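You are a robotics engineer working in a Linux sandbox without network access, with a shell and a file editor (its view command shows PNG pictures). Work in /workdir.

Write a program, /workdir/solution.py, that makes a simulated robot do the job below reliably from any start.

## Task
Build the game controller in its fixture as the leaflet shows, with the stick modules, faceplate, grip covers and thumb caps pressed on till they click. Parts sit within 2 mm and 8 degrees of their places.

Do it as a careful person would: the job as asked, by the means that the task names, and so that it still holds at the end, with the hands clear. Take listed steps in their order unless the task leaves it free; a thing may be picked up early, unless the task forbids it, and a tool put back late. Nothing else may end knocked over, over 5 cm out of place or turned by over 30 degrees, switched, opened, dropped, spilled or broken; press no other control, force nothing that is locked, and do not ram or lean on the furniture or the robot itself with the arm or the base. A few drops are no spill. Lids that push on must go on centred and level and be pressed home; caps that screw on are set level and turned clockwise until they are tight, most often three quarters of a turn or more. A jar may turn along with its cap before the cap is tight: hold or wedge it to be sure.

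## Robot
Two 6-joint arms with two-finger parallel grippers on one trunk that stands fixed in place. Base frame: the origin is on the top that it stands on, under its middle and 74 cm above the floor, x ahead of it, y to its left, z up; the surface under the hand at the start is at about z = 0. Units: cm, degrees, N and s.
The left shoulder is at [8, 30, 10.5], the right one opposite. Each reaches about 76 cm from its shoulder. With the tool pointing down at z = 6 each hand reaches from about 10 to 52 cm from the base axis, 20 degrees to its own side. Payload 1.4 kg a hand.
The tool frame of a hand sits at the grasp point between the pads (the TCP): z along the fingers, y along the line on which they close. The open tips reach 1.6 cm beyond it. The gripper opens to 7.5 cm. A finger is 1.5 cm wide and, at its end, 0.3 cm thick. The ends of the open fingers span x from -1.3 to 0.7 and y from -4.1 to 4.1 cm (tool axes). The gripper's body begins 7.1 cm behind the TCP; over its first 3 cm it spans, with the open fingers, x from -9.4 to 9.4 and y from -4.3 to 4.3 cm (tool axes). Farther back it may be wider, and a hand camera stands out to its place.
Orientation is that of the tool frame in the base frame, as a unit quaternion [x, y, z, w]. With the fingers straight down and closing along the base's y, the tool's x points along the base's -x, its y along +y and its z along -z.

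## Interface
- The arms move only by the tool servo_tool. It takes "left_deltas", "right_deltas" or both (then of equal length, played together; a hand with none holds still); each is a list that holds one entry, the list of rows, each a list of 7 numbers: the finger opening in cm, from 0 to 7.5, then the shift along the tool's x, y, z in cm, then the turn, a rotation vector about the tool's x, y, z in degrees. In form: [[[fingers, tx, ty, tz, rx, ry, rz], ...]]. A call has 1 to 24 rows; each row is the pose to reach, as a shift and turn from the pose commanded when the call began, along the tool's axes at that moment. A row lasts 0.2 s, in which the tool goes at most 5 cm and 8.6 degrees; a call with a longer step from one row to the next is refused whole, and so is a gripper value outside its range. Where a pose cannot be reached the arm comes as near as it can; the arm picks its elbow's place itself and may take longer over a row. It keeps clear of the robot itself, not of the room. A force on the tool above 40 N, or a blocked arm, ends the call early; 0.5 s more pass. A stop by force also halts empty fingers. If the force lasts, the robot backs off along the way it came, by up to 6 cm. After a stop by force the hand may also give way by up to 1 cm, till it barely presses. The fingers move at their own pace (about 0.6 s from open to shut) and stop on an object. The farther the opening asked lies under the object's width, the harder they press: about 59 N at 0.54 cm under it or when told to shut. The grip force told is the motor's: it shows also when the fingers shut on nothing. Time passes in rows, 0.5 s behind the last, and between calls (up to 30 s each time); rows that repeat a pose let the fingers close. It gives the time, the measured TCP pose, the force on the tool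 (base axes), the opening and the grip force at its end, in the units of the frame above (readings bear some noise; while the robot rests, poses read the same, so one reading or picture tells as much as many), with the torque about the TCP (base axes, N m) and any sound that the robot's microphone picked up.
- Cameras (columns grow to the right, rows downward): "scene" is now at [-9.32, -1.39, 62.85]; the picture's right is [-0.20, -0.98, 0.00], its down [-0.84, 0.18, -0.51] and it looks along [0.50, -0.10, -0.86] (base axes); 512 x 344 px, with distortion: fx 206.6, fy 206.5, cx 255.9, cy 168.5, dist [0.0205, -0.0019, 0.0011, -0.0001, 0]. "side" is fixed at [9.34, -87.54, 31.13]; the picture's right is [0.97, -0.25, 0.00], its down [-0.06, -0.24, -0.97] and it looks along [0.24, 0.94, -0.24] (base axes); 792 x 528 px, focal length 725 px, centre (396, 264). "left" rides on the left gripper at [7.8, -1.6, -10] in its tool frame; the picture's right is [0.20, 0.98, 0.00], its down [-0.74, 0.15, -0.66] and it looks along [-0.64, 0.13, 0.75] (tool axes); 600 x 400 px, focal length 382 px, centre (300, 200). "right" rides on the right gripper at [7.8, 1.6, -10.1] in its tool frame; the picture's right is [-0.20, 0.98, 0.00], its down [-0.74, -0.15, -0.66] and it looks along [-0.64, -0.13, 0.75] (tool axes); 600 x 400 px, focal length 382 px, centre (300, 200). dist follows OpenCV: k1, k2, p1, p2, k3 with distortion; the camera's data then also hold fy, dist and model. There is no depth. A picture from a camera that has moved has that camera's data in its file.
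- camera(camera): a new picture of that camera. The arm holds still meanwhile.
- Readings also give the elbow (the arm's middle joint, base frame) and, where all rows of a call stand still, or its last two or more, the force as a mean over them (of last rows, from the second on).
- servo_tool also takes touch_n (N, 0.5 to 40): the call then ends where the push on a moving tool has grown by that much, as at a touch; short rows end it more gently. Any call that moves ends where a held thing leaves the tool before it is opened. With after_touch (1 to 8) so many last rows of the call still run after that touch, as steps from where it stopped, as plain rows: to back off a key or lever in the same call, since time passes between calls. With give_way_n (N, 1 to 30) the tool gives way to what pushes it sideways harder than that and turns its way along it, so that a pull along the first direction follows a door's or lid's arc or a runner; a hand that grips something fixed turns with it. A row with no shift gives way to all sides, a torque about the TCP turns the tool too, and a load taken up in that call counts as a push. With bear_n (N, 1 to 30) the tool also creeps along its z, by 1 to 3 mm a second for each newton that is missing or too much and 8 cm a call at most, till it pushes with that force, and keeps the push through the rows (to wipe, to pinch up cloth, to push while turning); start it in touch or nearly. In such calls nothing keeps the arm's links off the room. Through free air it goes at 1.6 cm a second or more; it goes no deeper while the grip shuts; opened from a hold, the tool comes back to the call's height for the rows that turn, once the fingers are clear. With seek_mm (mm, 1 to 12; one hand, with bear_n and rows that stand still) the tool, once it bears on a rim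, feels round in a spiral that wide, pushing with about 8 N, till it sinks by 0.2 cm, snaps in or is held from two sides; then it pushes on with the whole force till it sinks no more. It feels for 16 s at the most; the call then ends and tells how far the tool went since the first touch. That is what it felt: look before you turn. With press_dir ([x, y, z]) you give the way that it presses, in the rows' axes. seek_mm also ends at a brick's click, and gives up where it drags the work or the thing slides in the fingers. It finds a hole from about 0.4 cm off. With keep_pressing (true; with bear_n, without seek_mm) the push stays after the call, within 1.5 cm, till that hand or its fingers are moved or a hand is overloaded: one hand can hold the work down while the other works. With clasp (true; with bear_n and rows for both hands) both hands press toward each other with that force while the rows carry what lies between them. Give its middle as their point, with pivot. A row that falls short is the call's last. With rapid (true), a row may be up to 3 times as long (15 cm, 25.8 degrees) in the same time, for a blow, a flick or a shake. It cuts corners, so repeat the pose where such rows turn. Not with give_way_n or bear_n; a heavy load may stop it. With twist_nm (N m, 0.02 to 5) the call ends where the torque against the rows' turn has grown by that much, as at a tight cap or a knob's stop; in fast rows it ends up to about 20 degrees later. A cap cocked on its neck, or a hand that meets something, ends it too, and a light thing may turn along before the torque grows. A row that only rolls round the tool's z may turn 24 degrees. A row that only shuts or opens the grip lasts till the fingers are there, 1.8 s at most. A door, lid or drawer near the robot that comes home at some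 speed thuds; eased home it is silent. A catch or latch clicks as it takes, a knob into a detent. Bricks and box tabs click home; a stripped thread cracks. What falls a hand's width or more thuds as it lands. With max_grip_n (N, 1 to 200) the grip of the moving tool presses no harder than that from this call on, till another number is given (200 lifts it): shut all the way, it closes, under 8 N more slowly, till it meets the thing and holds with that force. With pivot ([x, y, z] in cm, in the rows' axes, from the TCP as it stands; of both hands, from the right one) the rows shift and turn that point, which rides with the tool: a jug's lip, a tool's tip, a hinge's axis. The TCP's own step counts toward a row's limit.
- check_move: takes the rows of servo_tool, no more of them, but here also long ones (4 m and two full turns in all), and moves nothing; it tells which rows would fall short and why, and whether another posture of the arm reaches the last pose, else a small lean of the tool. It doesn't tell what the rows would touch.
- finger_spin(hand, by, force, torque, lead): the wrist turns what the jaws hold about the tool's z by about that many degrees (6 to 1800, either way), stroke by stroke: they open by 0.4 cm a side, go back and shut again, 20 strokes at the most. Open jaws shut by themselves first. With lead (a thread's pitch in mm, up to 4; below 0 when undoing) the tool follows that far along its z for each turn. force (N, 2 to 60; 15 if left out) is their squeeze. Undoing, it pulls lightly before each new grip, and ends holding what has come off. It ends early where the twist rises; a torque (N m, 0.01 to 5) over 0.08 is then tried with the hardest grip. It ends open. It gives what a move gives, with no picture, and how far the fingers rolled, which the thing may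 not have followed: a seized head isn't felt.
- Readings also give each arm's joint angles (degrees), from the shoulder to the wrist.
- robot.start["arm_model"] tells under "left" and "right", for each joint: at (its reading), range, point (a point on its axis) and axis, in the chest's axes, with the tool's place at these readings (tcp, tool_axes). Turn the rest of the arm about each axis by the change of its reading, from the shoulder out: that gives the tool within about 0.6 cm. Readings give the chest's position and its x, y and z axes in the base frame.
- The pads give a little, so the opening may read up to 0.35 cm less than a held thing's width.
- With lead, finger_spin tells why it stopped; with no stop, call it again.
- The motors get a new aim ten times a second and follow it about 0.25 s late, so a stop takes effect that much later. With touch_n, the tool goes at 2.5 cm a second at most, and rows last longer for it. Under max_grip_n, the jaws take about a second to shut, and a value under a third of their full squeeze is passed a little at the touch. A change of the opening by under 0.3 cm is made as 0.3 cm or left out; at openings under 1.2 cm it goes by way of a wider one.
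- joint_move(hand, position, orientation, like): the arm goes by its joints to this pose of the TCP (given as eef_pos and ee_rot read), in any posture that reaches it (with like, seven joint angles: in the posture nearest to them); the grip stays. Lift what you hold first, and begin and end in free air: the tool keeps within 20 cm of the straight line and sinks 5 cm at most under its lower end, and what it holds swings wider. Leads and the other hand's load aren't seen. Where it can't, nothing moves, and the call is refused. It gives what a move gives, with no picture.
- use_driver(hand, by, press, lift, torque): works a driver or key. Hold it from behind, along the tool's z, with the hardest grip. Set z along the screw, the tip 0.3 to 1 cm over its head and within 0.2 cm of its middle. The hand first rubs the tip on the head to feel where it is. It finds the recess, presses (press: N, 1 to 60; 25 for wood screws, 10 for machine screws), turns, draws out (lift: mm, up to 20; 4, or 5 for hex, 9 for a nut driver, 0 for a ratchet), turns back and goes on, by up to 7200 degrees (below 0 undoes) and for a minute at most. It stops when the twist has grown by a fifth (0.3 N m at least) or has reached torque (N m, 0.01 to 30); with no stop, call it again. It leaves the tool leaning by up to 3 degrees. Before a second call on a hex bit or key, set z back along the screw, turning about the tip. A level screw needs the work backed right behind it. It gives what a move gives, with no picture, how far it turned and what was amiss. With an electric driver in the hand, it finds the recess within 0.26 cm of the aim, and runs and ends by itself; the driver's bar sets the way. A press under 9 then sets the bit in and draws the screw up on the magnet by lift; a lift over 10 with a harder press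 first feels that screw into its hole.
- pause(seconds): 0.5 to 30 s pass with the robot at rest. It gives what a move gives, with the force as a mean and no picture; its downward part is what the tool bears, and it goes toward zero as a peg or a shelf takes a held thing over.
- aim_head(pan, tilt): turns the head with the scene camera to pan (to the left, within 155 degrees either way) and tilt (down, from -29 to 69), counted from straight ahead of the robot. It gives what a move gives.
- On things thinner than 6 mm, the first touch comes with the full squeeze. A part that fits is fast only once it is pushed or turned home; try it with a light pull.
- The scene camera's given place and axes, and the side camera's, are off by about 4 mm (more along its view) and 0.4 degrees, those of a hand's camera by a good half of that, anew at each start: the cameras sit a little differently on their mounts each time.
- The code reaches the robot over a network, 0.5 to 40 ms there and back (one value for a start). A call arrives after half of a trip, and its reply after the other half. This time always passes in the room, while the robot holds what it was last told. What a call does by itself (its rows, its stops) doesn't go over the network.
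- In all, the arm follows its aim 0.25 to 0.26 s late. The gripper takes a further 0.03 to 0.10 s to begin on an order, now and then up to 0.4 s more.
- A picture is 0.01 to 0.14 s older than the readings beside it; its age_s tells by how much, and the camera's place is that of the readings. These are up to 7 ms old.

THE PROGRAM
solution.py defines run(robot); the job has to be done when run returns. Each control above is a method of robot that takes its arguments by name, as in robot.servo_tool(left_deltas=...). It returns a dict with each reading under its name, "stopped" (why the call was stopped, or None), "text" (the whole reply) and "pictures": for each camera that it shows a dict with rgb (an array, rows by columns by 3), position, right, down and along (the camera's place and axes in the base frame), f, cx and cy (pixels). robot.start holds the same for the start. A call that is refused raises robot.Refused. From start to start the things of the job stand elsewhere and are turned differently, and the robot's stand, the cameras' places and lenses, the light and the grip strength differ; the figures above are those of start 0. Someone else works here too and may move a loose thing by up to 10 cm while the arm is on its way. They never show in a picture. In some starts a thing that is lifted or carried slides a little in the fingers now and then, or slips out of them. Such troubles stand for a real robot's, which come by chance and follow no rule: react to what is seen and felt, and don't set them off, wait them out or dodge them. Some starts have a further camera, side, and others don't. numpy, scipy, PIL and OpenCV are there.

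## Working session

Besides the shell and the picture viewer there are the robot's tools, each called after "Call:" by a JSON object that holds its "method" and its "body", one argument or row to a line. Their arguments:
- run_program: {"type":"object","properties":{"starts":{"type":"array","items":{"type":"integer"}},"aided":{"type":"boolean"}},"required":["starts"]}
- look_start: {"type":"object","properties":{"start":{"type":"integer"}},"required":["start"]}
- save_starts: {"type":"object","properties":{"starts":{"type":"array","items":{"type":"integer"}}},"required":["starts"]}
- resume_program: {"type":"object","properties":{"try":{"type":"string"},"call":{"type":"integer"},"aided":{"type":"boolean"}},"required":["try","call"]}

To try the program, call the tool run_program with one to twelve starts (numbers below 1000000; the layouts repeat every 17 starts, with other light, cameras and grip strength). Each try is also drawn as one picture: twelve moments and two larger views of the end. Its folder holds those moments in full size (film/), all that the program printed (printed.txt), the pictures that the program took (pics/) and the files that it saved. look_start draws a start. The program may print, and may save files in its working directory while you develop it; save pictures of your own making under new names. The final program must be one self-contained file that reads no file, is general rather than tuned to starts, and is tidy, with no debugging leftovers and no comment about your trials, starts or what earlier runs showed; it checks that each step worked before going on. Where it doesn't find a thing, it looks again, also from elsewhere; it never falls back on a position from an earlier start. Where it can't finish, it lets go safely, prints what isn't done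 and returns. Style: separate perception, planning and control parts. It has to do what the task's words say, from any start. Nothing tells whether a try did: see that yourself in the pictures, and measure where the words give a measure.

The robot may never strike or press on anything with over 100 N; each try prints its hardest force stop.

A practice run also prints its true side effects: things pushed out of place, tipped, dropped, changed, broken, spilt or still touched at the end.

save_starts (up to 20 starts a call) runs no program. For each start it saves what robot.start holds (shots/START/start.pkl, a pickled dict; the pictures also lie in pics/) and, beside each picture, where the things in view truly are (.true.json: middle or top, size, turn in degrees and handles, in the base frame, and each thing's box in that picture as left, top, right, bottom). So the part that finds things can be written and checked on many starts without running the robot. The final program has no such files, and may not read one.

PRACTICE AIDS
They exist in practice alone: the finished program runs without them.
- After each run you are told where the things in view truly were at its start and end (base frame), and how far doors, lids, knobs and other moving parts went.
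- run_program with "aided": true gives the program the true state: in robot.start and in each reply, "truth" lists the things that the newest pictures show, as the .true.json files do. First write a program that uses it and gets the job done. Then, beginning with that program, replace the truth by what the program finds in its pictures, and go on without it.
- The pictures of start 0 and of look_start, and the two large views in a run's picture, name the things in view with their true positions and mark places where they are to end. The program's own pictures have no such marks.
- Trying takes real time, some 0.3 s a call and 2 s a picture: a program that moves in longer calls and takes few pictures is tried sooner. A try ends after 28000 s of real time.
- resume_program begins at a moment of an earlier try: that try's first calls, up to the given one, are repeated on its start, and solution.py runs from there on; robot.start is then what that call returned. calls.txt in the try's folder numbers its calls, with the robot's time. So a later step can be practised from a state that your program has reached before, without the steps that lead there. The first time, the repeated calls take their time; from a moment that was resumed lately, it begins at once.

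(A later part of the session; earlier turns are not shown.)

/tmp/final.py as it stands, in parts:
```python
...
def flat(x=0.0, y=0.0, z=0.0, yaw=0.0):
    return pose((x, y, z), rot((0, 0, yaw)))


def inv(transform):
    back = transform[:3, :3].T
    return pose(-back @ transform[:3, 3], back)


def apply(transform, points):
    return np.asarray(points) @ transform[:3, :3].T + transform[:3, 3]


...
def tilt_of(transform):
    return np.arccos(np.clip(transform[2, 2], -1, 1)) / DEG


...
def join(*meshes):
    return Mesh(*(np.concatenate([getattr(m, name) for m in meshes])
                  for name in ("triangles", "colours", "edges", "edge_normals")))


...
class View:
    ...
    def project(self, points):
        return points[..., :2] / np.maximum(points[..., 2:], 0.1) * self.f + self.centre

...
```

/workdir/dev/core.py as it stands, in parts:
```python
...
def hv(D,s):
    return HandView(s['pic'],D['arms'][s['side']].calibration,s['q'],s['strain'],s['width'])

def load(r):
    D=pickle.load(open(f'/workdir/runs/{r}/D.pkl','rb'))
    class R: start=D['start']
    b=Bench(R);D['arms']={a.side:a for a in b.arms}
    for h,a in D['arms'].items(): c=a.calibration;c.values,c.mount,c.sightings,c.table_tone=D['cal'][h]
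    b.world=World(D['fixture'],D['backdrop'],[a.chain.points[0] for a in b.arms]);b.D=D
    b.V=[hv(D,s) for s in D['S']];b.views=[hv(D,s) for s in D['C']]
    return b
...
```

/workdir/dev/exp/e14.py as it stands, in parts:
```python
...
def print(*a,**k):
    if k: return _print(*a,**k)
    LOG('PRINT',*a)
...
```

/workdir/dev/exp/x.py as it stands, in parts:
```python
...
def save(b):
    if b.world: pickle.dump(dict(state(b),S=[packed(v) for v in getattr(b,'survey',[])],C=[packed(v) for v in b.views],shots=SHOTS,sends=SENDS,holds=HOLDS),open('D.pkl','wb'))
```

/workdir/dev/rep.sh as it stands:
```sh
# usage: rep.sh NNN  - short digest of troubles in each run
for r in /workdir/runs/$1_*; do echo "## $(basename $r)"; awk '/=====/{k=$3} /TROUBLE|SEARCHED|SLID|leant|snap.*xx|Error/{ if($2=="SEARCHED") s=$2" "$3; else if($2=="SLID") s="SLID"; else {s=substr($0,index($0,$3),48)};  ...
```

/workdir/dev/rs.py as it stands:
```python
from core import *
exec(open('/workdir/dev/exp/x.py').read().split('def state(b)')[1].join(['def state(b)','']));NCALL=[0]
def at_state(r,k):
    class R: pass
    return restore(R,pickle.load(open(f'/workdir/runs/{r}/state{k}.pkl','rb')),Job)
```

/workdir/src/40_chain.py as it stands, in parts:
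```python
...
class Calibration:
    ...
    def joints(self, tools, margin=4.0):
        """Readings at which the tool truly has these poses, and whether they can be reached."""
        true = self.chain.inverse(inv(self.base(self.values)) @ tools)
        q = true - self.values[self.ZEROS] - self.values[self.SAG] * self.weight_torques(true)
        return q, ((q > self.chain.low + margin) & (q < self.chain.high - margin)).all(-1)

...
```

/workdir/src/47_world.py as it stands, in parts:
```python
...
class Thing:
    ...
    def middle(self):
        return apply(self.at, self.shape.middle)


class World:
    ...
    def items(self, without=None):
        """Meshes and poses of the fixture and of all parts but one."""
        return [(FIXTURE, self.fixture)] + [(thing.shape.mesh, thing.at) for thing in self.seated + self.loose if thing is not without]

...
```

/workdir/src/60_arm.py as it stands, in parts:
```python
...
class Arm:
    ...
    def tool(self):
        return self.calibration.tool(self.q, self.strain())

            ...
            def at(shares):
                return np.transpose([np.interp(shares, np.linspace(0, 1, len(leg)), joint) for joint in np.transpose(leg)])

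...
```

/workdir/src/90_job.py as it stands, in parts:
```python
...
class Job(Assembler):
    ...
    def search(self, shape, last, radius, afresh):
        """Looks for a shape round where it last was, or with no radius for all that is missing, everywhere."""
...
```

```bash
cd /workdir/dev; bash rep.sh 033 900; grep -v "trim\|track" ../runs/033_start67/log.txt | cut -c1-220 | head -90
```

```text
## 033_start53
2@297 SLID; 6@513 the left arm was stopped: out of reach; 9@716 SEARCHED 13; 9@765 SLID; 9@765 SLID; 12@885 SLID; 13@928 SLID; 13@928 SLID; 13@930 SLID; 13@966 SLID; 14@992 SLID; 15@1044 SLID; 17@1164 SLID; 17@1164 SLID; 
## 033_start61
2@286 SLID; 2@286 SLID; 2@321 SLID; 3@572 SEARCHED 13; 3@597 the fingers missed the shoulder button; 6@807 the left arm has no free way; 6@819 the orange stick module is not seen where it was; 7@886 the fingers missed the purple stick module; 9@1030 SLID; 12@1204 SLID; 13@1263 SLID; 14@1323 SLID; 15@1393 SLID; 
## 033_start67
@163 the left arm has no free way; 2@411 the left arm was stopped: stopped in row 7 (left; 2@421 the fixture is not seen where it was; 2@429 the fixture is not seen where it was; 2@437 the fixture is not seen where it was; 2@445 the fixture is not seen where it was; 2@453 the fixture is not seen where it was; 2@461 the fixture is not seen where it was; 2@469 the fixture is not seen where it was; 2@477 the fixture is not seen where it was; 2@485 the fixture is not seen where it was; 2@493 the fixture is not seen where it was; 2@501 the fixture is not seen where it was; 2@503 the battery pack could not be seated; 
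## 033_start74
0@211 SLID; 1@242 SLID; 2@295 SLID; 2@295 SLID; 14@1032 SLID; 15@1140 SLID; 15@1140 SLID; 17@1242 SLID; 17@1249 SLID; 
## 033_start82
1@320 the rumble motor is not seen where it was; 1@339 SEARCHED 13; 2@474 SLID; 3@664 the shoulder button does not go in; 7@1032 the purple stick module is not seen where it was; 9@1172 SLID; 12@1353 SLID; 13@1444 SLID; 13@1446 SLID; 14@1527 SLID; 15@1558 SLID; 15@1586 SLID; 17@1705 SLID; 
## 033_start85
0@174 the left arm has no free way; 0@175 the left arm has no free way; 2@266 SLID; 2@266 SLID; 4@431 SEARCHED 13; 7@680 SLID; 7@852 the purple stick module does not go in; 7@857 SLID; 12@1182 SLID; 12@1182 SLID; 14@1300 SLID; 14@1300 SLID; 15@1345 SLID; 15@1363 SLID; 17@1535 SLID; 17@1535 SLID; 
163 TROUBLE the left arm has no free way
163 missing []
163 ===== 0 rumble motor
170 inspect 0.8 [-0.1   0.22  0.02] 0.1
172 MOVE left 3.9 [19.44 25.59  0.73] pitch 0 w 1.6 3.8 gap 1.8 0 
176 follow 0.68 [ 0.1  -0.03 -2.15  0.31  0.24 -0.27]
179 follow 0.69 [ 0.1  -0.06 -0.07 -0.42 -0.6   0.33]
186 grip 1.51 1.6 27.8
187 hold 0.66 [-0.02  0.03  0.09 -0.04 -0.74 -0.14]
206 LOWERED [-0.04  0.03  0.24  0.81  0.99  0.78] 0.43 [0. 0.]
210 CHECK 0.82 0.77 [-0.    0.01  0.01 -0.47 -0.91 -0.07] [0.82]
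210 ===== 1 rumble motor
219 inspect 0.68 [-0.06  0.07  0.01] 0.0
221 MOVE right 5.3 [10.25 16.13  0.73] pitch 10 w 1.6 3.8 gap 3.0 0 
224 follow 0.73 [ 0.08  0.06 -2.25  0.1   0.01 -0.16]
227 follow 0.68 [ 0.09  0.11 -0.23  0.21  0.02 -0.01]
230 grip 1.49 1.6 26.0
231 hold 0.66 [ 0.03  0.    0.04 -0.11 -0.19 -0.15]
252 LOWERED [-0.02  0.    0.13 -0.58  0.85  0.07] 0.43 [0. 0.]
256 CHECK 0.8 0.7 [-0.01 -0.03 -0.02  0.1  -1.05  0.17] [0.8]
256 ===== 2 battery pack
264 inspect 0.83 [-0.01  0.1   0.02] 0.0
265 MOVE left 5.1 [30.65 14.14  0.88] pitch 10 w 4.6 6.8 gap 15.4 0 
268 follow 0.88 [ 0.14 -0.02 -2.31  0.3  -0.79 -0.3 ]
271 follow 0.88 [ 0.07 -0.1  -0.12 -0.24 -0.84 -0.17]
275 grip 4.49 4.6 27.2
276 hold 0.89 [ 0.08  0.02 -0.05  0.27 -1.31 -0.  ]
321 LOWERED [-0.04  0.    0.58  0.25 -0.16 -0.41] 0.48 [0. 0.]
366 LOWERED [ 0.18 -0.23  0.55  0.49  0.26 -0.14] 0.48 [ 0.03 -0.  ]
407 LOWERED [-0.    0.05  0.3   1.65  1.31  0.1 ] 0.48 [-0.02  0.02]
409   >> stopped in row 7 (left hand): the force on the tool passed its limit at 108 N (the readings are from after the stop); the commanded pose is now the measured one
410   >> left hand out of reach, approached as far as the arm can: row 2 (row 2: joint 4 at its end (1 is at the shoulder); short by 1.1 cm and 0.0 degrees)
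411   >> stopped (left hand): the force on the tool passed its limit at 57 N (the readings are from after the stop); the commanded pose is now the measured one
411 TROUBLE the left arm was stopped: stopped in row 7 (left hand): the force on the tool passed its limit at 108 N (the readings are from after the stop); the commanded pose is now the measured one
411 MISHAP 
411 PRINT Starting again on the battery pack: the left arm was stopped: stopped in row 7 (left hand): the force on the tool passed its limit at 108 N (the readings are from after the stop); the commanded pose is now the 
421 inspect 0.38 [ 0.08  0.11 -0.07] 13.0
421 CHECK 0.94 0.56 [-0.    0.04  0.07 -1.65  0.13 -0.06] [0.88]
421 TROUBLE the fixture is not seen where it was
421 MISHAP 
421 PRINT Starting again on the battery pack: the fixture is not seen where it was
429 inspect 0.38 [-1.28  5.61  0.15] 16.4
429 TROUBLE the fixture is not seen where it was
429 MISHAP 
429 PRINT Starting again on the battery pack: the fixture is not seen where it was
437 inspect 0.56 [-1.48  6.8  -0.13] 14.2
437 TROUBLE the fixture is not seen where it was
437 MISHAP 
437 PRINT Starting again on the battery pack: the fixture is not seen where it was
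445 inspect 0.11 [-2.6   4.32  0.88] 94.2
445 TROUBLE the fixture is not seen where it was
445 MISHAP 
445 PRINT Starting again on the battery pack: the fixture is not seen where it was
453 inspect 0.2 [3.6  0.39 1.  ] 82.0
453 TROUBLE the fixture is not seen where it was
453 MISHAP 
453 PRINT Starting again on the battery pack: the fixture is not seen where it was
461 inspect 0.14 [-1.6   5.53  0.84] 91.2
461 TROUBLE the fixture is not seen where it was
461 MISHAP 
461 PRINT Starting again on the battery pack: the fixture is not seen where it was
469 inspect 0.16 [3.76 0.29 1.1 ] 89.7
469 TROUBLE the fixture is not seen where it was
469 MISHAP 
469 PRINT Starting again on the battery pack: the fixture is not seen where it was
477 inspect 0.11 [ 4.49  0.39 -1.5 ] 5.2
477 TROUBLE the fixture is not seen where it was
477 MISHAP 
477 PRINT Starting again on the battery pack: the fixture is not seen where it was
485 inspect 0.17 [ 1.95 -0.32  2.47] 63.6
485 TROUBLE the fixture is not seen where it was
485 MISHAP 
485 PRINT Starting again on the battery pack: the fixture is not seen where it was
493 inspect 0.09 [2.71 0.48 0.5 ] 91.9
493 TROUBLE the fixture is not seen where it was
493 MISHAP 
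493 PRINT Starting again on the battery pack: the fixture is not seen where it was
501 inspect 0.15 [ 3.03 -0.8   1.77] 70.3
501 TROUBLE the fixture is not seen where it was
501 MISHAP 
501 PRINT Starting again on the battery pack: the fixture is not seen where it was
503 TROUBLE the battery pack could not be seated
503 Traceback (most recent call last):
  File "solution.py", line 2791, in run
    b.do(st)
    ~~~~^^^^
  File "solution.py", line 2703, in do
    raise Trouble("the %s %s" % (step.shape.name, "could not be seated" if thing else "was not found"))
<run_path>.Trouble: the battery pack could not be seated
```

View /workdir/runs/033_start67/film.png

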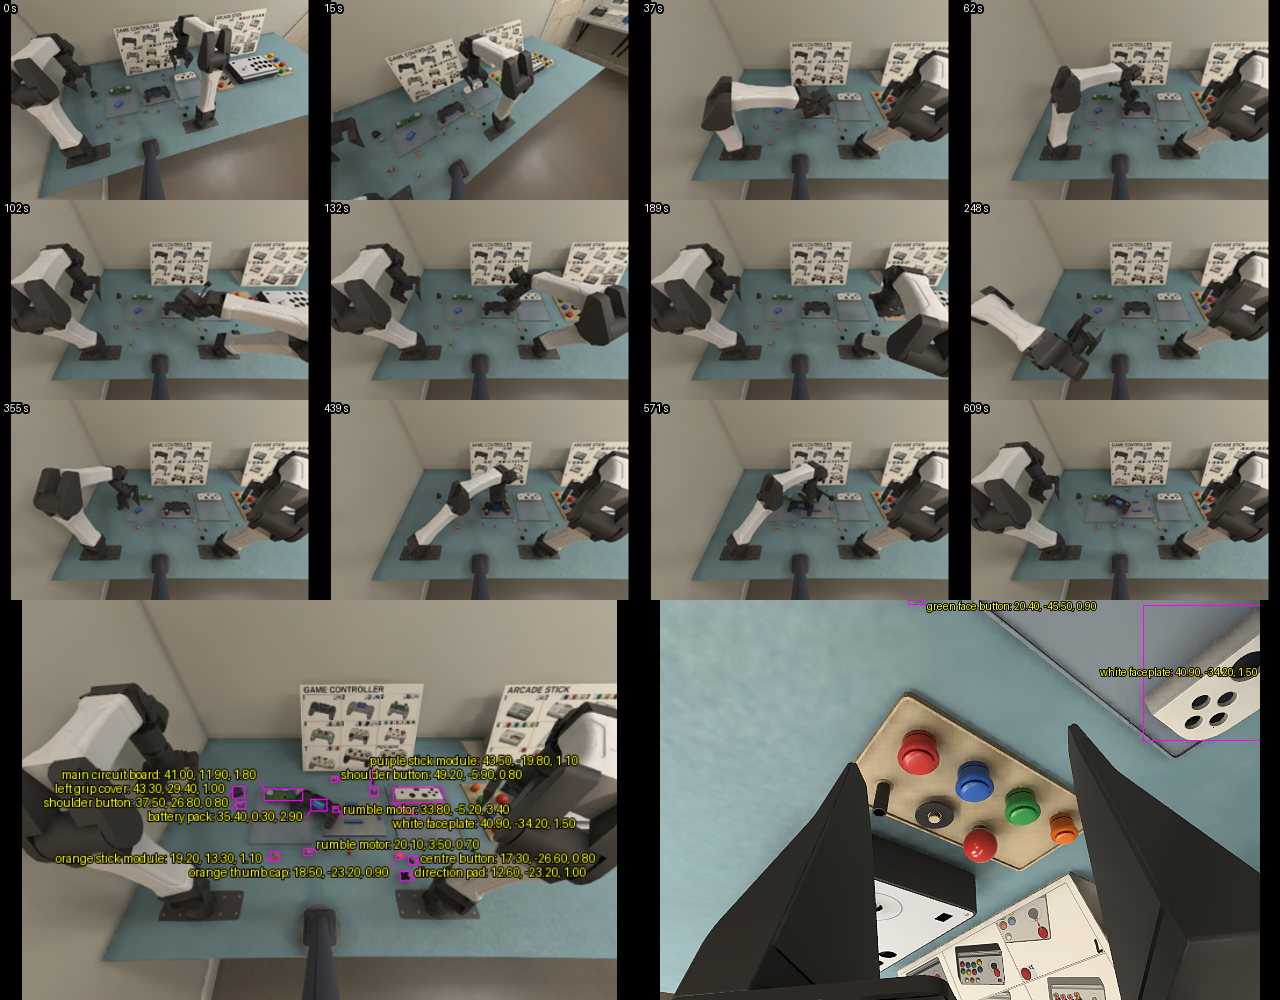

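```bash
cd /workdir/dev; cat > _a.py <<'E'
from rs import *
D=pickle.load(open('/workdir/runs/033_start67/D.pkl','rb'))
for s in D['sends']:
    if 396<=s['call']<=416 or 276<=s['call']<=284: print(s['call'],s['kind'],s['n'],'q0',s['q0'].round(1),'q1',s['q1'].round(1),'last',s['aims'][-1].round(1))
b=at_state('033_start67',2);a=b.arms[0]
s=[s for s in D['sends'] if s['call']<=409][-1];a.q=s['q1'];t=a.calibration.tool(a.q);print(t)
for h in (0,1,1.5,2,3): print(h,a.calibration.joints(flat(z=h)@t))
E
python3 _a.py; sed -n 405,413p ../runs/033_start67/calls.txt | cut -c1-400
```

```text
277 follow 6 q0 [ 32.4   6.7 119.1  46.6  99.3  64.2] q1 [ 32.3   4.5 114.6  53.1  99.2  64.2] last [ 32.3   4.6 114.4  53.2  99.3  64.1]
279 follow 19 q0 [ 32.3   4.5 114.6  53.1  99.2  64.2] q1 [56.6 56.5 32.3 81.7 96.5 54.2] last [56.5 56.7 32.2 81.7 96.6 54.1]
281 follow 8 q0 [56.6 56.5 32.3 81.7 96.5 54.2] q1 [56.7 55.1 40.1 76.1 96.5 54.2] last [56.6 55.2 38.8 76.7 96.6 54.1]
283 nudge 2 q0 [56.7 55.1 40.1 76.1 96.5 54.2] q1 [56.6 55.3 39.  76.5 97.  54.2] last [56.7 55.  39.2 76.2 97.  54.2]
284 nudge 2 q0 [56.6 55.3 39.  76.5 97.  54.2] q1 [56.6 55.3 39.4 76.2 96.7 54.2] last [56.6 55.3 38.7 76.6 96.6 54.2]
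396 nudge 2 q0 [56.3 57.9 34.3 79.7 96.5 54. ] q1 [56.2 57.7 32.9 79.9 96.2 54.1] last [56.3 57.8 33.9 79.8 96.3 54.1]
397 nudge 2 q0 [56.2 57.7 32.9 79.9 96.2 54.1] q1 [56.2 57.9 34.9 80.1 96.2 54.1] last [56.2 58.  33.7 80.  96.2 54.1]
398 nudge 2 q0 [56.2 57.9 34.9 80.1 96.2 54.1] q1 [56.2 58.  32.4 80.3 96.2 54.1] last [56.2 58.2 33.3 80.2 96.2 54.1]
399 nudge 2 q0 [56.2 58.  32.4 80.3 96.2 54.1] q1 [56.2 58.7 33.1 80.5 96.1 54.1] last [56.2 58.3 33.1 80.4 96.1 54.1]
401 nudge 2 q0 [56.2 58.7 33.1 80.5 96.1 54.1] q1 [56.2 58.1 32.1 81.  96.2 54.3] last [56.2 58.3 32.9 80.6 96.3 54.3]
402 nudge 2 q0 [56.2 58.1 32.1 81.  96.2 54.3] q1 [56.2 60.3 29.9 82.  96.1 54.1] last [56.2 58.8 32.1 81.1 96.1 54.1]
403 nudge 2 q0 [56.2 60.3 29.9 82.  96.1 54.1] q1 [56.3 60.1 29.2 82.1 96.3 54.1] last [56.2 59.6 30.5 82.1 96.3 54.1]
404 nudge 2 q0 [56.3 60.1 29.2 82.1 96.3 54.1] q1 [56.2 60.2 29.9 82.2 96.3 54.1] last [56.3 59.6 30.4 82.2 96.3 54.1]
405 dip 2 q0 [56.2 60.2 29.9 82.2 96.3 54.1] q1 [56.3 60.9 29.7 82.3 96.2 54.1] last [56.3 62.2 30.4 82.2 96.3 54.1]
406 dip 1 q0 [56.3 60.9 29.7 82.3 96.2 54.1] q1 [56.3 60.6 30.2 82.  96.3 54.1] last [56.3 60.8 30.4 82.2 96.3 54.1]
408 set_fingers 1 q0 [56.3 60.6 30.2 82.  96.3 54.1] q1 [56.3 60.4 30.5 82.3 96.2 54.1] last [56.3 60.8 30.4 82.2 96.3 54.1]
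412 set_fingers 1 q0 [55.7 63.3 25.2 80.6 95.2 39.5] q1 [55.6 63.  25.1 80.8 95.3 40. ] last [55.6 65.2 18.5 82.6 95.  39.5]
413 follow 13 q0 [55.6 63.  25.1 80.8 95.3 40. ] q1 [55.5 60.7 30.2 78.7 95.3 40.2] last [55.5 65.4 27.6 86.1 95.3 39.9]
415 follow 6 q0 [55.5 60.7 30.2 78.7 95.3 40.2] q1 [56.4 57.7 34.6 75.7 95.7 36.3] last [58.4 53.9 32.  80.4 93.9 26. ]
416 set_fingers 1 q0 [56.4 57.7 34.6 75.7 95.7 36.3] q1 [56.4 57.1 35.5 75.1 95.7 35.7] last [58.4 53.9 32.  80.4 93.9 26. ]
[[ -0.992  -0.006   0.122  32.878]
 [ -0.001   0.999   0.037 -10.688]
 [ -0.122   0.037  -0.992   3.85 ]
 [  0.      0.      0.      1.   ]]
0 (array([56.252, 60.421, 30.517, 82.379, 96.204, 54.107]), True)
1 (array([56.234, 62.782, 23.547, 86.985, 96.204, 54.089]), False)
1.5 (array([56.225, 66.897, 14.063, 92.349, 96.204, 54.08 ]), False)
2 (array([56.216, 66.53 , 13.771, 93.009, 96.203, 54.071]), False)
3 (array([56.198, 65.521, 13.771, 94.019, 96.203, 54.053]), False)
405 479.6 s servo_tool
406 480.4 s servo_tool
407 480.4 s camera
408 481.8 s servo_tool
409 484.8 s servo_tool
410 485.7 s servo_tool
411 487.9 s joint_move
412 488.6 s servo_tool
413 491.7 s servo_tool
```

```bash
cd /workdir/dev; cat > _a.py <<'E'
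import pickle,glob,numpy as np
np.set_printoptions(precision=2,suppress=True,linewidth=200)
R=[];bias=np.array([0.0, -0.1, -0.2, 0.1, 0.0, 0.0])
for f in sorted(glob.glob('/workdir/runs/02[67]*/D.pkl')+glob.glob('/workdir/runs/033*/D.pkl')):
    try: S=pickle.load(open(f,'rb'))['sends']
    except Exception as e: continue
    R+=[np.r_[s['q0'],s['q1']-(s['aims'][-1]-bias)] for s in S if s['kind']=='nudge']
R=np.array(R);np.save('/tmp/nudges.npy',R)
for k,bins in ((2,[20,35,40,45,50,55,60,70,80,100,120,140,175]),(3,[-90,0,30,50,70,78,82,90])):
  print('joint',k)
  for lo,hi in zip(bins,bins[1:]):
    m=(R[:,k]>=lo)&(R[:,k]<hi)
    if m.any(): print(lo,hi,m.sum(),np.sqrt((R[m,6:]**2).mean(0)))
E
python3 _a.py
```

```text
joint 2
20 35 27 [0.05 0.34 0.78 0.28 0.11 0.08]
35 40 105 [0.04 0.23 0.58 0.26 0.11 0.08]
40 45 29 [0.05 0.18 0.31 0.15 0.1  0.08]
45 50 142 [0.05 0.24 0.45 0.34 0.19 0.06]
50 55 551 [0.06 0.27 0.36 0.5  0.15 0.08]
55 60 371 [0.05 0.12 0.34 0.17 0.11 0.08]
60 70 991 [0.05 0.22 0.2  0.34 0.08 0.08]
70 80 1165 [0.06 0.24 0.19 0.42 0.18 0.1 ]
80 100 1918 [0.06 0.15 0.11 0.12 0.1  0.09]
100 120 1279 [0.07 0.18 0.05 0.1  0.09 0.1 ]
120 140 519 [0.1  0.49 0.06 0.1  0.08 0.11]
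140 175 125 [0.16 0.57 0.14 0.26 0.28 0.13]
joint 3
-90 0 6 [0.17 0.33 0.02 0.2  0.15 0.11]
0 30 19 [0.08 0.36 0.04 0.15 0.12 0.1 ]
30 50 286 [0.08 0.28 0.07 0.11 0.14 0.11]
50 70 3910 [0.07 0.27 0.16 0.25 0.13 0.09]
70 78 2580 [0.06 0.19 0.24 0.27 0.09 0.09]
78 82 320 [0.05 0.32 0.38 0.56 0.17 0.08]
82 90 101 [0.05 0.1  0.24 0.03 0.05 0.06]
```

```bash
cd /workdir/runs; grep -v "trim\|track\|MISHAP\|PRINT" 033_start53/log.txt | awk '/===== 6/{p=1} /===== 7/{p=0} p' | cut -c1-200;  for r in 61 85; do echo; grep -v "trim\|track\|MISHAP\|PRINT" 033_start$r/log.txt | awk '/===== 3/{p=1} /===== 5/{p=0} p' | cut -c1-160; done
```

```text
474 ===== 6 orange stick module
482 inspect 0.74 [0.06 0.06 0.02] 0.1
483 MOVE left 15.7 [62.69 -0.85  0.6 ] pitch 45 w 1.58 3.8 gap 23.0 0 [19.78  4.27]
486 follow 0.67 [ 0.2  -0.16 -2.67 -0.68 -0.51  0.57]
490 follow 0.62 [ 0.19 -0.2  -0.15 -0.27 -0.41  0.04]
493 grip 1.5 1.58 26.3
494 hold 0.61 [-0.05 -0.    0.17  0.18  1.09 -0.47]
511   >> left hand out of reach, approached as far as the arm can: row 1 (row 1: the arm can't take that pose from this posture; short by 0.0 cm and 4.0 degrees)
513 TROUBLE the left arm was stopped: out of reach
524 inspect 0.7 [-0.02  0.29 -0.01] 0.1
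525 MOVE right 0.3 [20.39  3.67  0.61] pitch -10 w 1.58 3.8 gap 11.8 0 
528 follow 0.73 [ 0.04 -0.01 -2.5   0.07  0.23  0.04]
531 follow 0.68 [ 0.16  0.12 -0.17  0.13  0.03 -0.28]
535 grip 1.5 1.58 26.9
536 hold 0.66 [-0.03 -0.04  0.07  0.09  0.3   0.03]
574 LOWERED [-0.03 -0.01  0.03 -0.97  0.76  0.05] 0.3 [0. 0.]
575 press 12 [-1.9 -0.5 11.5]
576   >> heard: snap
576 press 20 [ 1.3 -0.3 17.5]

325 ===== 3 shoulder button
331 inspect 0.83 [ 0.12 -0.02  0.  ] 0.1
332 MOVE left 6.8 [44.88  2.94  0.79] pitch 10 w 1.33 3.5 gap 17.9 0 [19.88  0.47]
336 follow 0.63 [-0.08 -0.21 -2.54 -0.08  0.35 -0.76]
342 follow 0.55 [-0.02  0.11 -0.45  0.37  0.37  0.44]
347 grip 1.25 1.33 25.4
348 hold 0.43 [-0.05  0.01 -0.01  0.02  0.36  0.09]
370 inspect 0.78 [-0.06  0.06 -0.01] 0.1
371 MOVE right 1.6 [19.62  0.39  0.81] pitch 0 w 1.33 3.5 gap 10.8 0 
374 follow 0.62 [-0.02  0.04 -2.2   0.41  0.24  0.17]
377 follow 0.62 [-0.04  0.06  0.    0.39 -0.02  0.06]
378 grip 1.25 1.33 26.8
379 hold 0.6 [ 0.05 -0.03  0.   -0.35  0.09  0.15]
424 LOWERED [ 0.01 -0.05  0.53 -0.73  0.86  0.31] 0.71 [0. 0.]
456 LOWERED [-0.02  0.    0.53 -0.11  0.15 -0.48] 0.71 [-0.01  0.03]
476 LOWERED [-0.02 -0.02  0.53 -0.72  0.6   0.39] 0.71 [ 0.03 -0.  ]
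513 LOWERED [-0.02 -0.01  0.54 -0.49  0.44  0.66] 0.71 [0.02 0.02]
529 LOWERED [ 0.01 -0.01  0.54 -0.51  0.71  0.6 ] 0.71 [0.03 0.01]
533 CHECK 0.62 0.99 [ -0.    -0.06   0.28 -25.58   4.34   1.82] [0.35 0.29 0.16 0.3  0.52 0.27]
546 PUSH [-0.17  0.61 -0.06]
547 press 6 [-0.1 -0.4  2.2]
548 PUSHED False [ 0.08  0.75 -0.69]
551 CHECK 0.32 0.77 [-0.02  0.01 -0.22 -0.27 -1.8   2.66] [0.32 0.24 0.19 0.15 0.27 0.27]
557 inspect 0.25 [ 3.27 -1.21 -1.86] 90.0
557 CHECK 0.34 0.46 [ -0.06  -0.02   0.45   3.79 -10.62   5.23] [0.16 0.07 0.04 0.01 0.11 0.16]
557 CHECK 0.39 0.91 [-0.07 -0.02 -0.07 -4.77  0.93 -2.15] [0.17 0.31 0.21 0.19 0.21 0.16]
572 SEARCHED 13 [array([31.84, 30.03,  0.78]), array([41.  , -4.14,  0.78])] []
580 inspect 0.8 [-0.05  0.11  0.01] 0.1
583 MOVE left 11.3 [40.96 -4.03  0.79] pitch 10 w 2.42 4.6 gap 17.8 0 [15.03  0.12]
586 follow 0.62 [ 0.08  0.16 -2.87  0.21  0.28  0.05]
589 follow 0.49 [ 0.19  0.09 -0.26 -0.03  0.03 -0.05]
596 grip 2.32 2.42 30.9
597 hold 0.23 [ 0.11  0.02 -0.09 -0.02  0.67  0.03]
597 TROUBLE the fingers missed the shoulder button
608 inspect 0.8 [-0.05  0.06 -0.  ] 0.0
609 MOVE right 11.7 [41.   -4.07  0.8 ] pitch 0 w 2.42 4.6 gap 18.2 0 [15.    0.25]
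612 follow 0.76 [ 0.13  0.   -2.56  0.09  0.24 -0.16]
615 follow 0.69 [ 0.03 -0.05 -0.19 -0.09  0.34 -0.2 ]
619 grip 2.32 2.42 30.3
620 hold 0.63 [ 0.01 -0.01 -0.05  0.13  0.42 -0.29]
643 inspect 0.75 [-0.11  0.02 -0.05] 0.2
644 MOVE left 4.4 [15.08  0.22  0.82] pitch 10 w 1.33 3.5 gap 6.9 0 
647 follow 0.51 [ 0.11  0.07 -2.24 -0.15 -0.   -0.14]
650 follow 0.51 [-0.14 -0.01 -0.11 -0.16 -0.14  0.48]
657 grip 1.25 1.33 25.8
658 hold 0.62 [-0.01  0.02  0.05 -0.23  0.08 -0.2 ]
694 LOWERED [ 0.01 -0.03 -0.04  1.09  1.07 -0.33] 0.71 [0. 0.]
698 CHECK 0.66 0.77 [-0.02  0.   -0.02 -0.2   4.18  0.43] [0.66 0.62]
698 ===== 4 shoulder button
704 inspect 0.79 [-0.11 -0.03  0.02] 0.1
705 MOVE left 6.6 [31.73 30.    0.8 ] pitch 20 w 1.33 3.5 gap 12.1 0 
708 follow 0.64 [ 0.04 -0.06 -2.4  -0.07 -0.42  0.64]
711 follow 0.65 [ 0.    0.09 -0.11 -0.05 -0.44 -0.63]
718 grip 1.25 1.33 26.3
719 hold 0.62 [-0.03  0.02  0.12 -0.1  -0.11  0.09]
747 LOWERED [ 0.   -0.07  0.02  0.82  0.56  0.06] 0.71 [0. 0.]
751 CHECK 0.73 0.65 [-0.01  0.   -0.02  0.3   4.51  0.03] [0.73 0.69]

292 ===== 3 shoulder button
300 inspect 0.87 [0.19 0.21 0.01] 0.0
301 MOVE left 6.8 [49.94  5.87  0.79] pitch 10 w 1.33 3.5 gap 17.9 0 [19.88 -0.03]
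305 follow 0.67 [-0.   -0.1  -2.94 -0.02  0.56 -0.34]
311 follow 0.46 [ 0.05 -0.02  0.26 -0.28 -0.49  0.05]
314 grip 1.26 1.33 26.5
315 hold 0.44 [-0.12  0.02  0.22 -0.08 -0.67  0.34]
337 inspect 0.82 [-0.14 -0.08  0.08] 0.1
338 MOVE right 1.6 [19.57 -0.15  0.8 ] pitch 0 w 1.33 3.5 gap 10.7 0 
341 follow 0.67 [-0.07  0.01 -2.28  0.22 -0.06  0.21]
344 follow 0.59 [-0.01  0.14 -0.02  0.49 -0.16  0.33]
347 grip 1.26 1.33 26.8
348 hold 0.66 [ 0.09 -0.02  0.04 -0.43 -0.24  0.28]
384 LOWERED [-0.   -0.03  0.59 -0.73  0.48  0.1 ] 0.71 [0. 0.]
409 LOWERED [-0.04  0.06  0.29 -0.78  0.74 -0.31] 0.71 [0.   0.03]
413 CHECK 0.74 0.97 [-0.06  0.02 -0.02 -0.09  4.88  0.35] [0.74 0.68]
413 ===== 4 shoulder button
421 inspect 0.22 [ 0.28 -2.33  0.39] 0.0
431 SEARCHED 13 [array([49.94, 30.64,  0.78])] []
437 inspect 0.81 [ 0.11  0.18 -0.09] 90.0
438 MOVE left 23.6 [50.05 30.82  0.69] pitch 20 w 2.42 4.6 gap 18.3 0 [19.62  4.03]
441 follow 0.54 [ 0.23 -0.14 -2.5   0.03 -0.17 -0.2 ]
445 follow 0.51 [ 0.07 -0.11 -0.21 -0.09  0.18 -0.05]
449 grip 2.3 2.42 26.9
450 hold 0.5 [-0.07 -0.01  0.09 -0.01  0.49  0.1 ]
471 inspect 0.82 [ 0.42  0.68 -0.34] 0.1
472 MOVE right 1.2 [19.85  4.67  0.8 ] pitch -10 w 1.33 3.5 gap 5.2 0 
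475 follow 0.65 [-0.09 -0.04 -2.5  -0.23  0.2   0.25]
478 follow 0.66 [-0.04  0.02 -0.19 -0.1  -0.04  0.59]
480 grip 1.26 1.33 26.7
481 hold 0.62 [-0.01 -0.01  0.08 -0.04 -0.24 -0.07]
500 LOWERED [-0.03  0.    0.   -0.85  0.85 -0.44] 0.71 [0. 0.]
504 CHECK 0.78 0.98 [-0.03  0.   -0.07  0.53  4.19 -0.06] [0.78 0.73]
```

```bash
cd /workdir/dev; cat vw.py; cat > /tmp/st.py <<'E'
import sys,re,glob,pickle,numpy as np
np.set_printoptions(precision=2,suppress=True,linewidth=200)
T={}
for f in [f for a in ('024','025','026','027','033') for f in sorted(glob.glob(f'/workdir/runs/{a}*/log.txt'))]:
    side=None;k=-1
    for l in open(f):
        if '=====' in l: k=int(l.split()[2])
        if ' MOVE ' in l: side=l.split()[2];w=l.split(' w ')[1].split()[0]
        m=re.search(r'LOWERED \[(.*?)\] (.*)',l)
        if m and k in(3,4):
            o=np.array(m[1].split(),float)
            if o[2]<1: T.setdefault((k,side,w),[]).append(o[:3])
for k,v in sorted(T.items()):
    print(k)
    for name,sel in(('in',lambda o:o[2]<.4),('stall',lambda o:o[2]>=.4)): print('   ',name,' '.join('(%d %d %d)'%tuple(np.round(o*100)) for o in v if sel(o)))
E
python3 /tmp/st.py
```

```text
# usage: vw.py RUN x,y,z(fixture frame) radius_px call call ...
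from core import *
b=load(sys.argv[1]);D=b.D;p=np.array(eval(sys.argv[2]));r=float(sys.argv[3]);ims=[]
calls=[int(c) for c in sys.argv[4:] if '-' not in c]+[k for c in sys.argv[4:] if '-' in c for k in range(int(c.split('-')[0]),int(c.split('-')[1])+1)]
for s in D['shots']:
    if s['call'] in calls:
        v=hv(D,s);c=v.project(apply(inv(v.camera)@(D['fixture'] if not os.environ.get('W') else np.eye(4)),p))
        im=overlay(v,[],[],box=(c[0]-r,c[1]-r,c[0]+r,c[1]+r),size=380)[:379,:379].copy();cv2.putText(im,str(s['call']),(4,16),0,.55,(0,255,255),1);ims.append(im)
n=min(4,len(ims));ims+=[0*ims[0]]*(-len(ims)%n)
cv2.imwrite('v/s.png',np.vstack([np.hstack(ims[k:k+n]) for k in range(0,len(ims),n)]))Traceback (most recent call last):
  File "/tmp/st.py", line 8, in <module>
    if ' MOVE ' in l: side=l.split()[2];w=l.split(' w ')[1].split()[0]
                                          ~~~~~~~~~~~~~~^^^
IndexError: list index out of range
```

```bash
cd /workdir/dev; sed -i "s/if ' MOVE ' in l:/if ' MOVE ' in l and ' w ' in l:/" /tmp/st.py; python3 /tmp/st.py; python3 - <<'E'
import pickle
D=pickle.load(open('/workdir/runs/033_start61/D.pkl','rb'));print([s['call'] for s in D['shots'] if s['call']<90 or 380<s['call']<560])
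E
```

```text
[21, 26, 30, 35, 39, 44, 49, 54, 59, 64, 69, 73, 78, 82, 87, 384, 386, 391, 396, 401, 405, 408, 413, 424, 426, 428, 430, 435, 439, 444, 449, 456, 458, 460, 465, 469, 476, 478, 480, 485, 490, 495, 500, 504, 506, 513, 515, 517, 522, 529, 533, 537, 551, 554, 557]Traceback (most recent call last):
  File "/tmp/st.py", line 12, in <module>
    if o[2]<1: T.setdefault((k,side,w),[]).append(o[:3])
                                    ^
NameError: name 'w' is not defined
```

```bash
cd /workdir/dev; sed -i "s/side=None;k=-1/side=None;k=-1;w='?'/; s/if ' MOVE ' in l and ' w ' in l: side=l.split()\[2\];w=.*/if ' MOVE ' in l: side=l.split()[2];w=l.split(' w ')[1].split()[0] if ' w ' in l else '1.33'/" /tmp/st.py; python3 /tmp/st.py; python3 vw.py 033_start61 "4.6,3.6,2.7" 45 21 26 30 35 39 44 49 54 59 64 69 73
```

```text
(3, 'left', '1.33')
    in (0 -4 26) (-1 -7 -6) (-1 2 0) (-3 0 -2) (-1 -1 11) (-6 31 -3) (-6 28 -3) (-3 5 14) (-6 3 23) (-3 6 5) (0 -1 -8) (2 0 22) (2 0 0) (1 -3 -4) (0 0 6)
    stall (-7 2 46) (-1 -2 51) (-16 -7 73) (24 24 69) (14 13 69) (14 13 70) (20 14 70) (11 4 65)
(3, 'left', '2.42')
    in (-2 2 30)
    stall 
(3, 'right', '1.33')
    in (-2 2 11) (-1 -3 4) (-2 0 32) (-1 4 22) (-3 1 -3) (-4 6 29)
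    stall (0 0 56) (-5 -3 55) (-2 -4 58) (1 -5 53) (-2 0 53) (-2 -2 53) (-2 -1 54) (1 -1 54) (0 -3 59)
(3, 'right', '2.42')
    in (-1 -4 13)
    stall (1 -1 48)
(4, 'left', '1.33')
    in (-4 -2 -15) (-3 1 -3) (-3 1 21) (0 0 0) (-1 -2 15) (0 1 7) (0 -7 2) (-2 -3 5)
    stall 
(4, 'right', '1.33')
    in (-8 -5 19) (-1 0 13) (1 0 0) (-5 -3 -5) (-1 1 -7) (-2 3 -6) (-2 1 -8) (-6 -1 -11) (-8 -6 -19) (-1 3 -12) (-3 0 0)
    stall (-4 -1 48) (-1 0 53) (-6 -2 45) (6 -20 55) (-4 1 51) (0 3 48) (0 0 51)
(4, 'right', '2.42')
    in (0 0 16)
    stall (-25 -23 74)
```

View /workdir/dev/v/s.png

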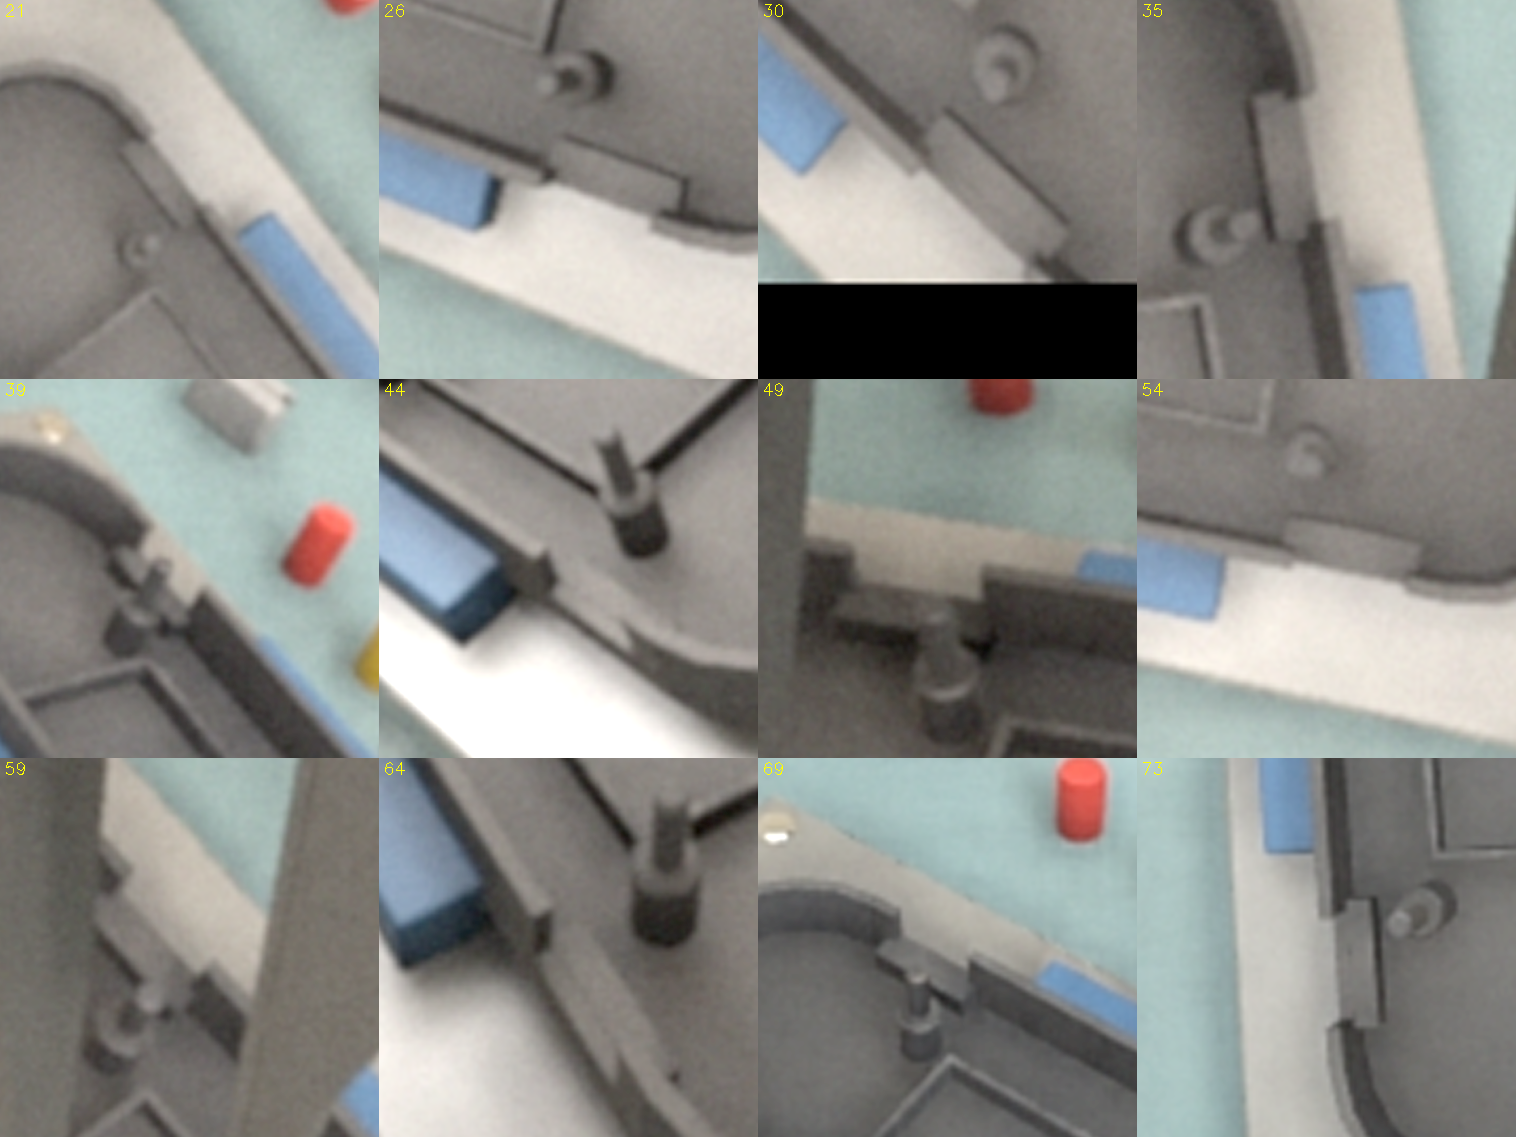

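```bash
cd /workdir/dev; python3 vw.py 033_start61 "4.7,4.0,3.0" 62 413 424 449 456 469 476 529 533
```

```text
(no output)
```

View /workdir/dev/v/s.png

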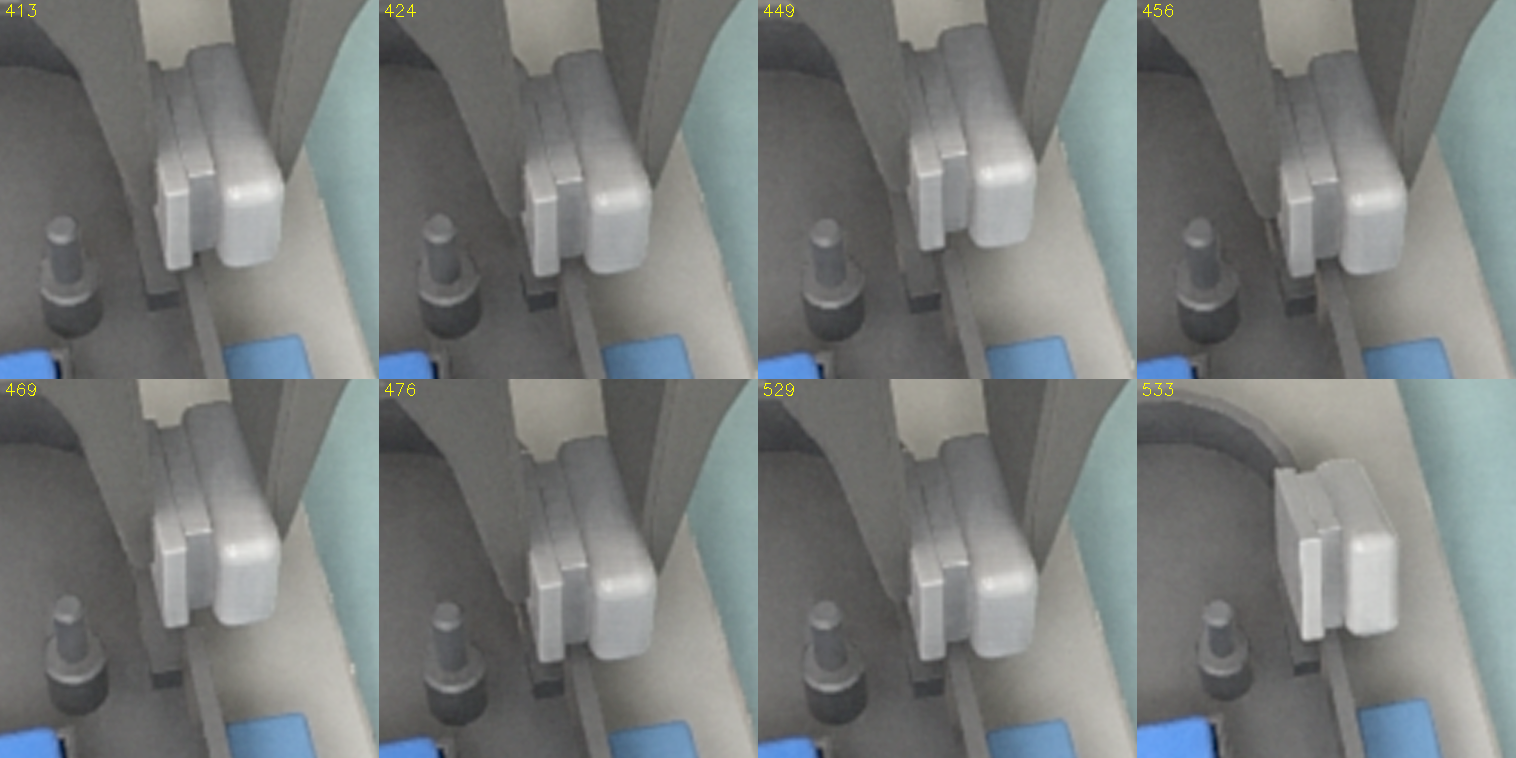

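```bash
cd /workdir/dev; cat > _a.py <<'E'
from rs import *
for k in (0,4):
    b=at_state('033_start85',k)
    print([(t.shape.name,t.middle.round(1),round(tilt_of(t.at)),t.at[:3,:3].round(1).tolist()) for t in b.world.loose if 'should' in t.shape.name])
print([t[:2,3] for t in b.world.trays])
D=pickle.load(open('/workdir/runs/033_start85/D.pkl','rb'))
for p in ((41.6,28.2,1),(50,30.7,.8)):
  L=[]
  for s in D['shots']:
    if s['call']<440:
        v=hv(D,s);c=apply(inv(v.camera),np.array(p));u=v.project(c)
        if c[2]>0 and c[2]<42 and 20<u[0]<580 and 20<u[1]<380 and not v.hidden[int(u[1]),int(u[0])]: L.append(s['call'])
  print(p,L)
E
python3 _a.py; grep -v "trim\|track\|MISHAP\|PRINT" ../runs/033_start85/log.txt | awk '/===== 7/{p=1} /===== 8/{p=0} p' | cut -c1-130 | grep -v press
```

```text
[('shoulder button', array([49.8,  5.7,  0.8]), 0, [[-1.0, 0.1, 0.0], [-0.1, -1.0, 0.0], [0.0, 0.0, 1.0]]), ('shoulder button', array([40.9, 28.2,  0.8]), 9, [[0.5, 0.8, 0.1], [-0.8, 0.5, 0.1], [-0.0, -0.2, 1.0]])]
[('shoulder button', array([40.9, 28.2,  0.8]), 9, [[0.5, 0.8, 0.1], [-0.8, 0.5, 0.1], [-0.0, -0.2, 1.0]])]
[array([ 34.153, -29.437]), array([34.261, 17.354])]
621 ===== 7 purple stick module
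628 inspect 0.83 [ 0.09 -0.04 -0.  ] 0.2
629 MOVE right 1.1 [ 18.14 -13.59   0.6 ] pitch -10 w 1.58 3.8 gap 7.4 0 
632 follow 0.78 [ 0.13  0.15 -1.9   0.64 -0.39  0.4 ]
636 follow 0.75 [ 0.08  0.36 -0.46  0.89  0.15 -0.01]
643 grip 1.8 1.58 25.9
644 hold 0.5 [ 0.3  -0.03  0.24 -0.06  0.6   0.42]
668 LOWERED [-0.06 -0.01  0.23 -0.17  0.97 -0.38] 0.3 [0. 0.]
680 SLID 0.29 0.39 0.41 [ 0.4   0.    0.02  0.05 -9.46  0.  ]
716 LOWERED [-0.03 -0.13 -0.19 -1.17  0.73  0.88] 0.3 [0.03 0.  ]
763 LOWERED [-0.15  0.   -0.36 -1.1   2.14  0.83] 0.3 [0.01 0.03]
814 LOWERED [-0.05 -0.18 -0.42 -1.53  2.08  0.65] 0.3 [ 0.03 -0.  ]
846 LOWERED [-0.14 -0.03 -0.4  -0.37  2.18  0.06] 0.3 [0.01 0.03]
852 TROUBLE the purple stick module does not go in
857 SLID 0.27 0.48 0.22 [ 0.14  0.01 -0.53 -0.02  5.45 -0.07]
873 inspect 0.8 [ 0.01 -0.03  0.84] 0.2
874 MOVE right 4.0 [21.64 -4.91  0.59] pitch 10 w 1.58 3.8 gap 12.6 0 
877 follow 0.82 [-0.03  0.22 -2.06  0.28 -0.04  0.08]
881 follow 0.75 [ 0.12  0.31 -0.43  0.63 -0.24 -0.11]
888 grip 1.8 1.58 28.9
889 hold 0.76 [-0.    0.21 -0.32  0.15  0.44  0.46]
913 LOWERED [ 0.01  0.01  0.1  -0.64  0.81 -0.58] 0.3 [0. 0.]
915   >> heard: snapTraceback (most recent call last):
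  File "/workdir/dev/_a.py", line 11, in <module>
    v=hv(D,s);c=apply(inv(v.camera),np.array(p));u=v.project(c)
  File "/workdir/dev/core.py", line 29, in hv
    return HandView(s['pic'],D['arms'][s['side']].calibration,s['q'],s['strain'],s['width'])
                             ~~~~~~~~~^^^^^^^^^^^
TypeError: list indices must be integers or slices, not str
```

```bash
cd /workdir/dev; sed -i "s#^D=pickle.load.*#D=load('033_start85').D#" _a.py; python3 _a.py | tail -2; W=1 python3 vw.py 033_start85 "18.14,-13.59,1" 70 632 636 644; cp v/s.png v/a.png;  W=1 python3 vw.py 033_start85 "21.64,-4.91,1" 70 877 881 889; python3 -c "
import cv2,numpy as np
cv2.imwrite('v/s.png',np.vstack([cv2.imread('v/a.png'),cv2.imread('v/s.png')]))"; grep -h " grip .* 1.58 " ../runs/02[5-7]*/log.txt ../runs/033*/log.txt | awk '{printf "%s ",$3}'
```

```text
(41.6, 28.2, 1) [113, 167, 170, 418, 421, 424, 427, 431, 437]
(50, 30.7, 0.8) [163, 167, 170, 210, 418, 427, 431, 434, 437]
1.5 1.53 1.81 1.52 1.52 1.52 1.8 1.52 1.81 1.78 1.51 1.51 1.53 1.8 1.51 1.81 1.51 1.51 1.54 1.54 1.8 1.51 1.52 1.8 1.51 1.51 1.52 1.52 1.52 1.52 1.52 0.28 1.8 1.52 1.52 1.8 1.5 1.5 1.82 1.82 2.2 1.82 1.51 1.8 1.49 1.53 1.8 1.8 1.8 
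```

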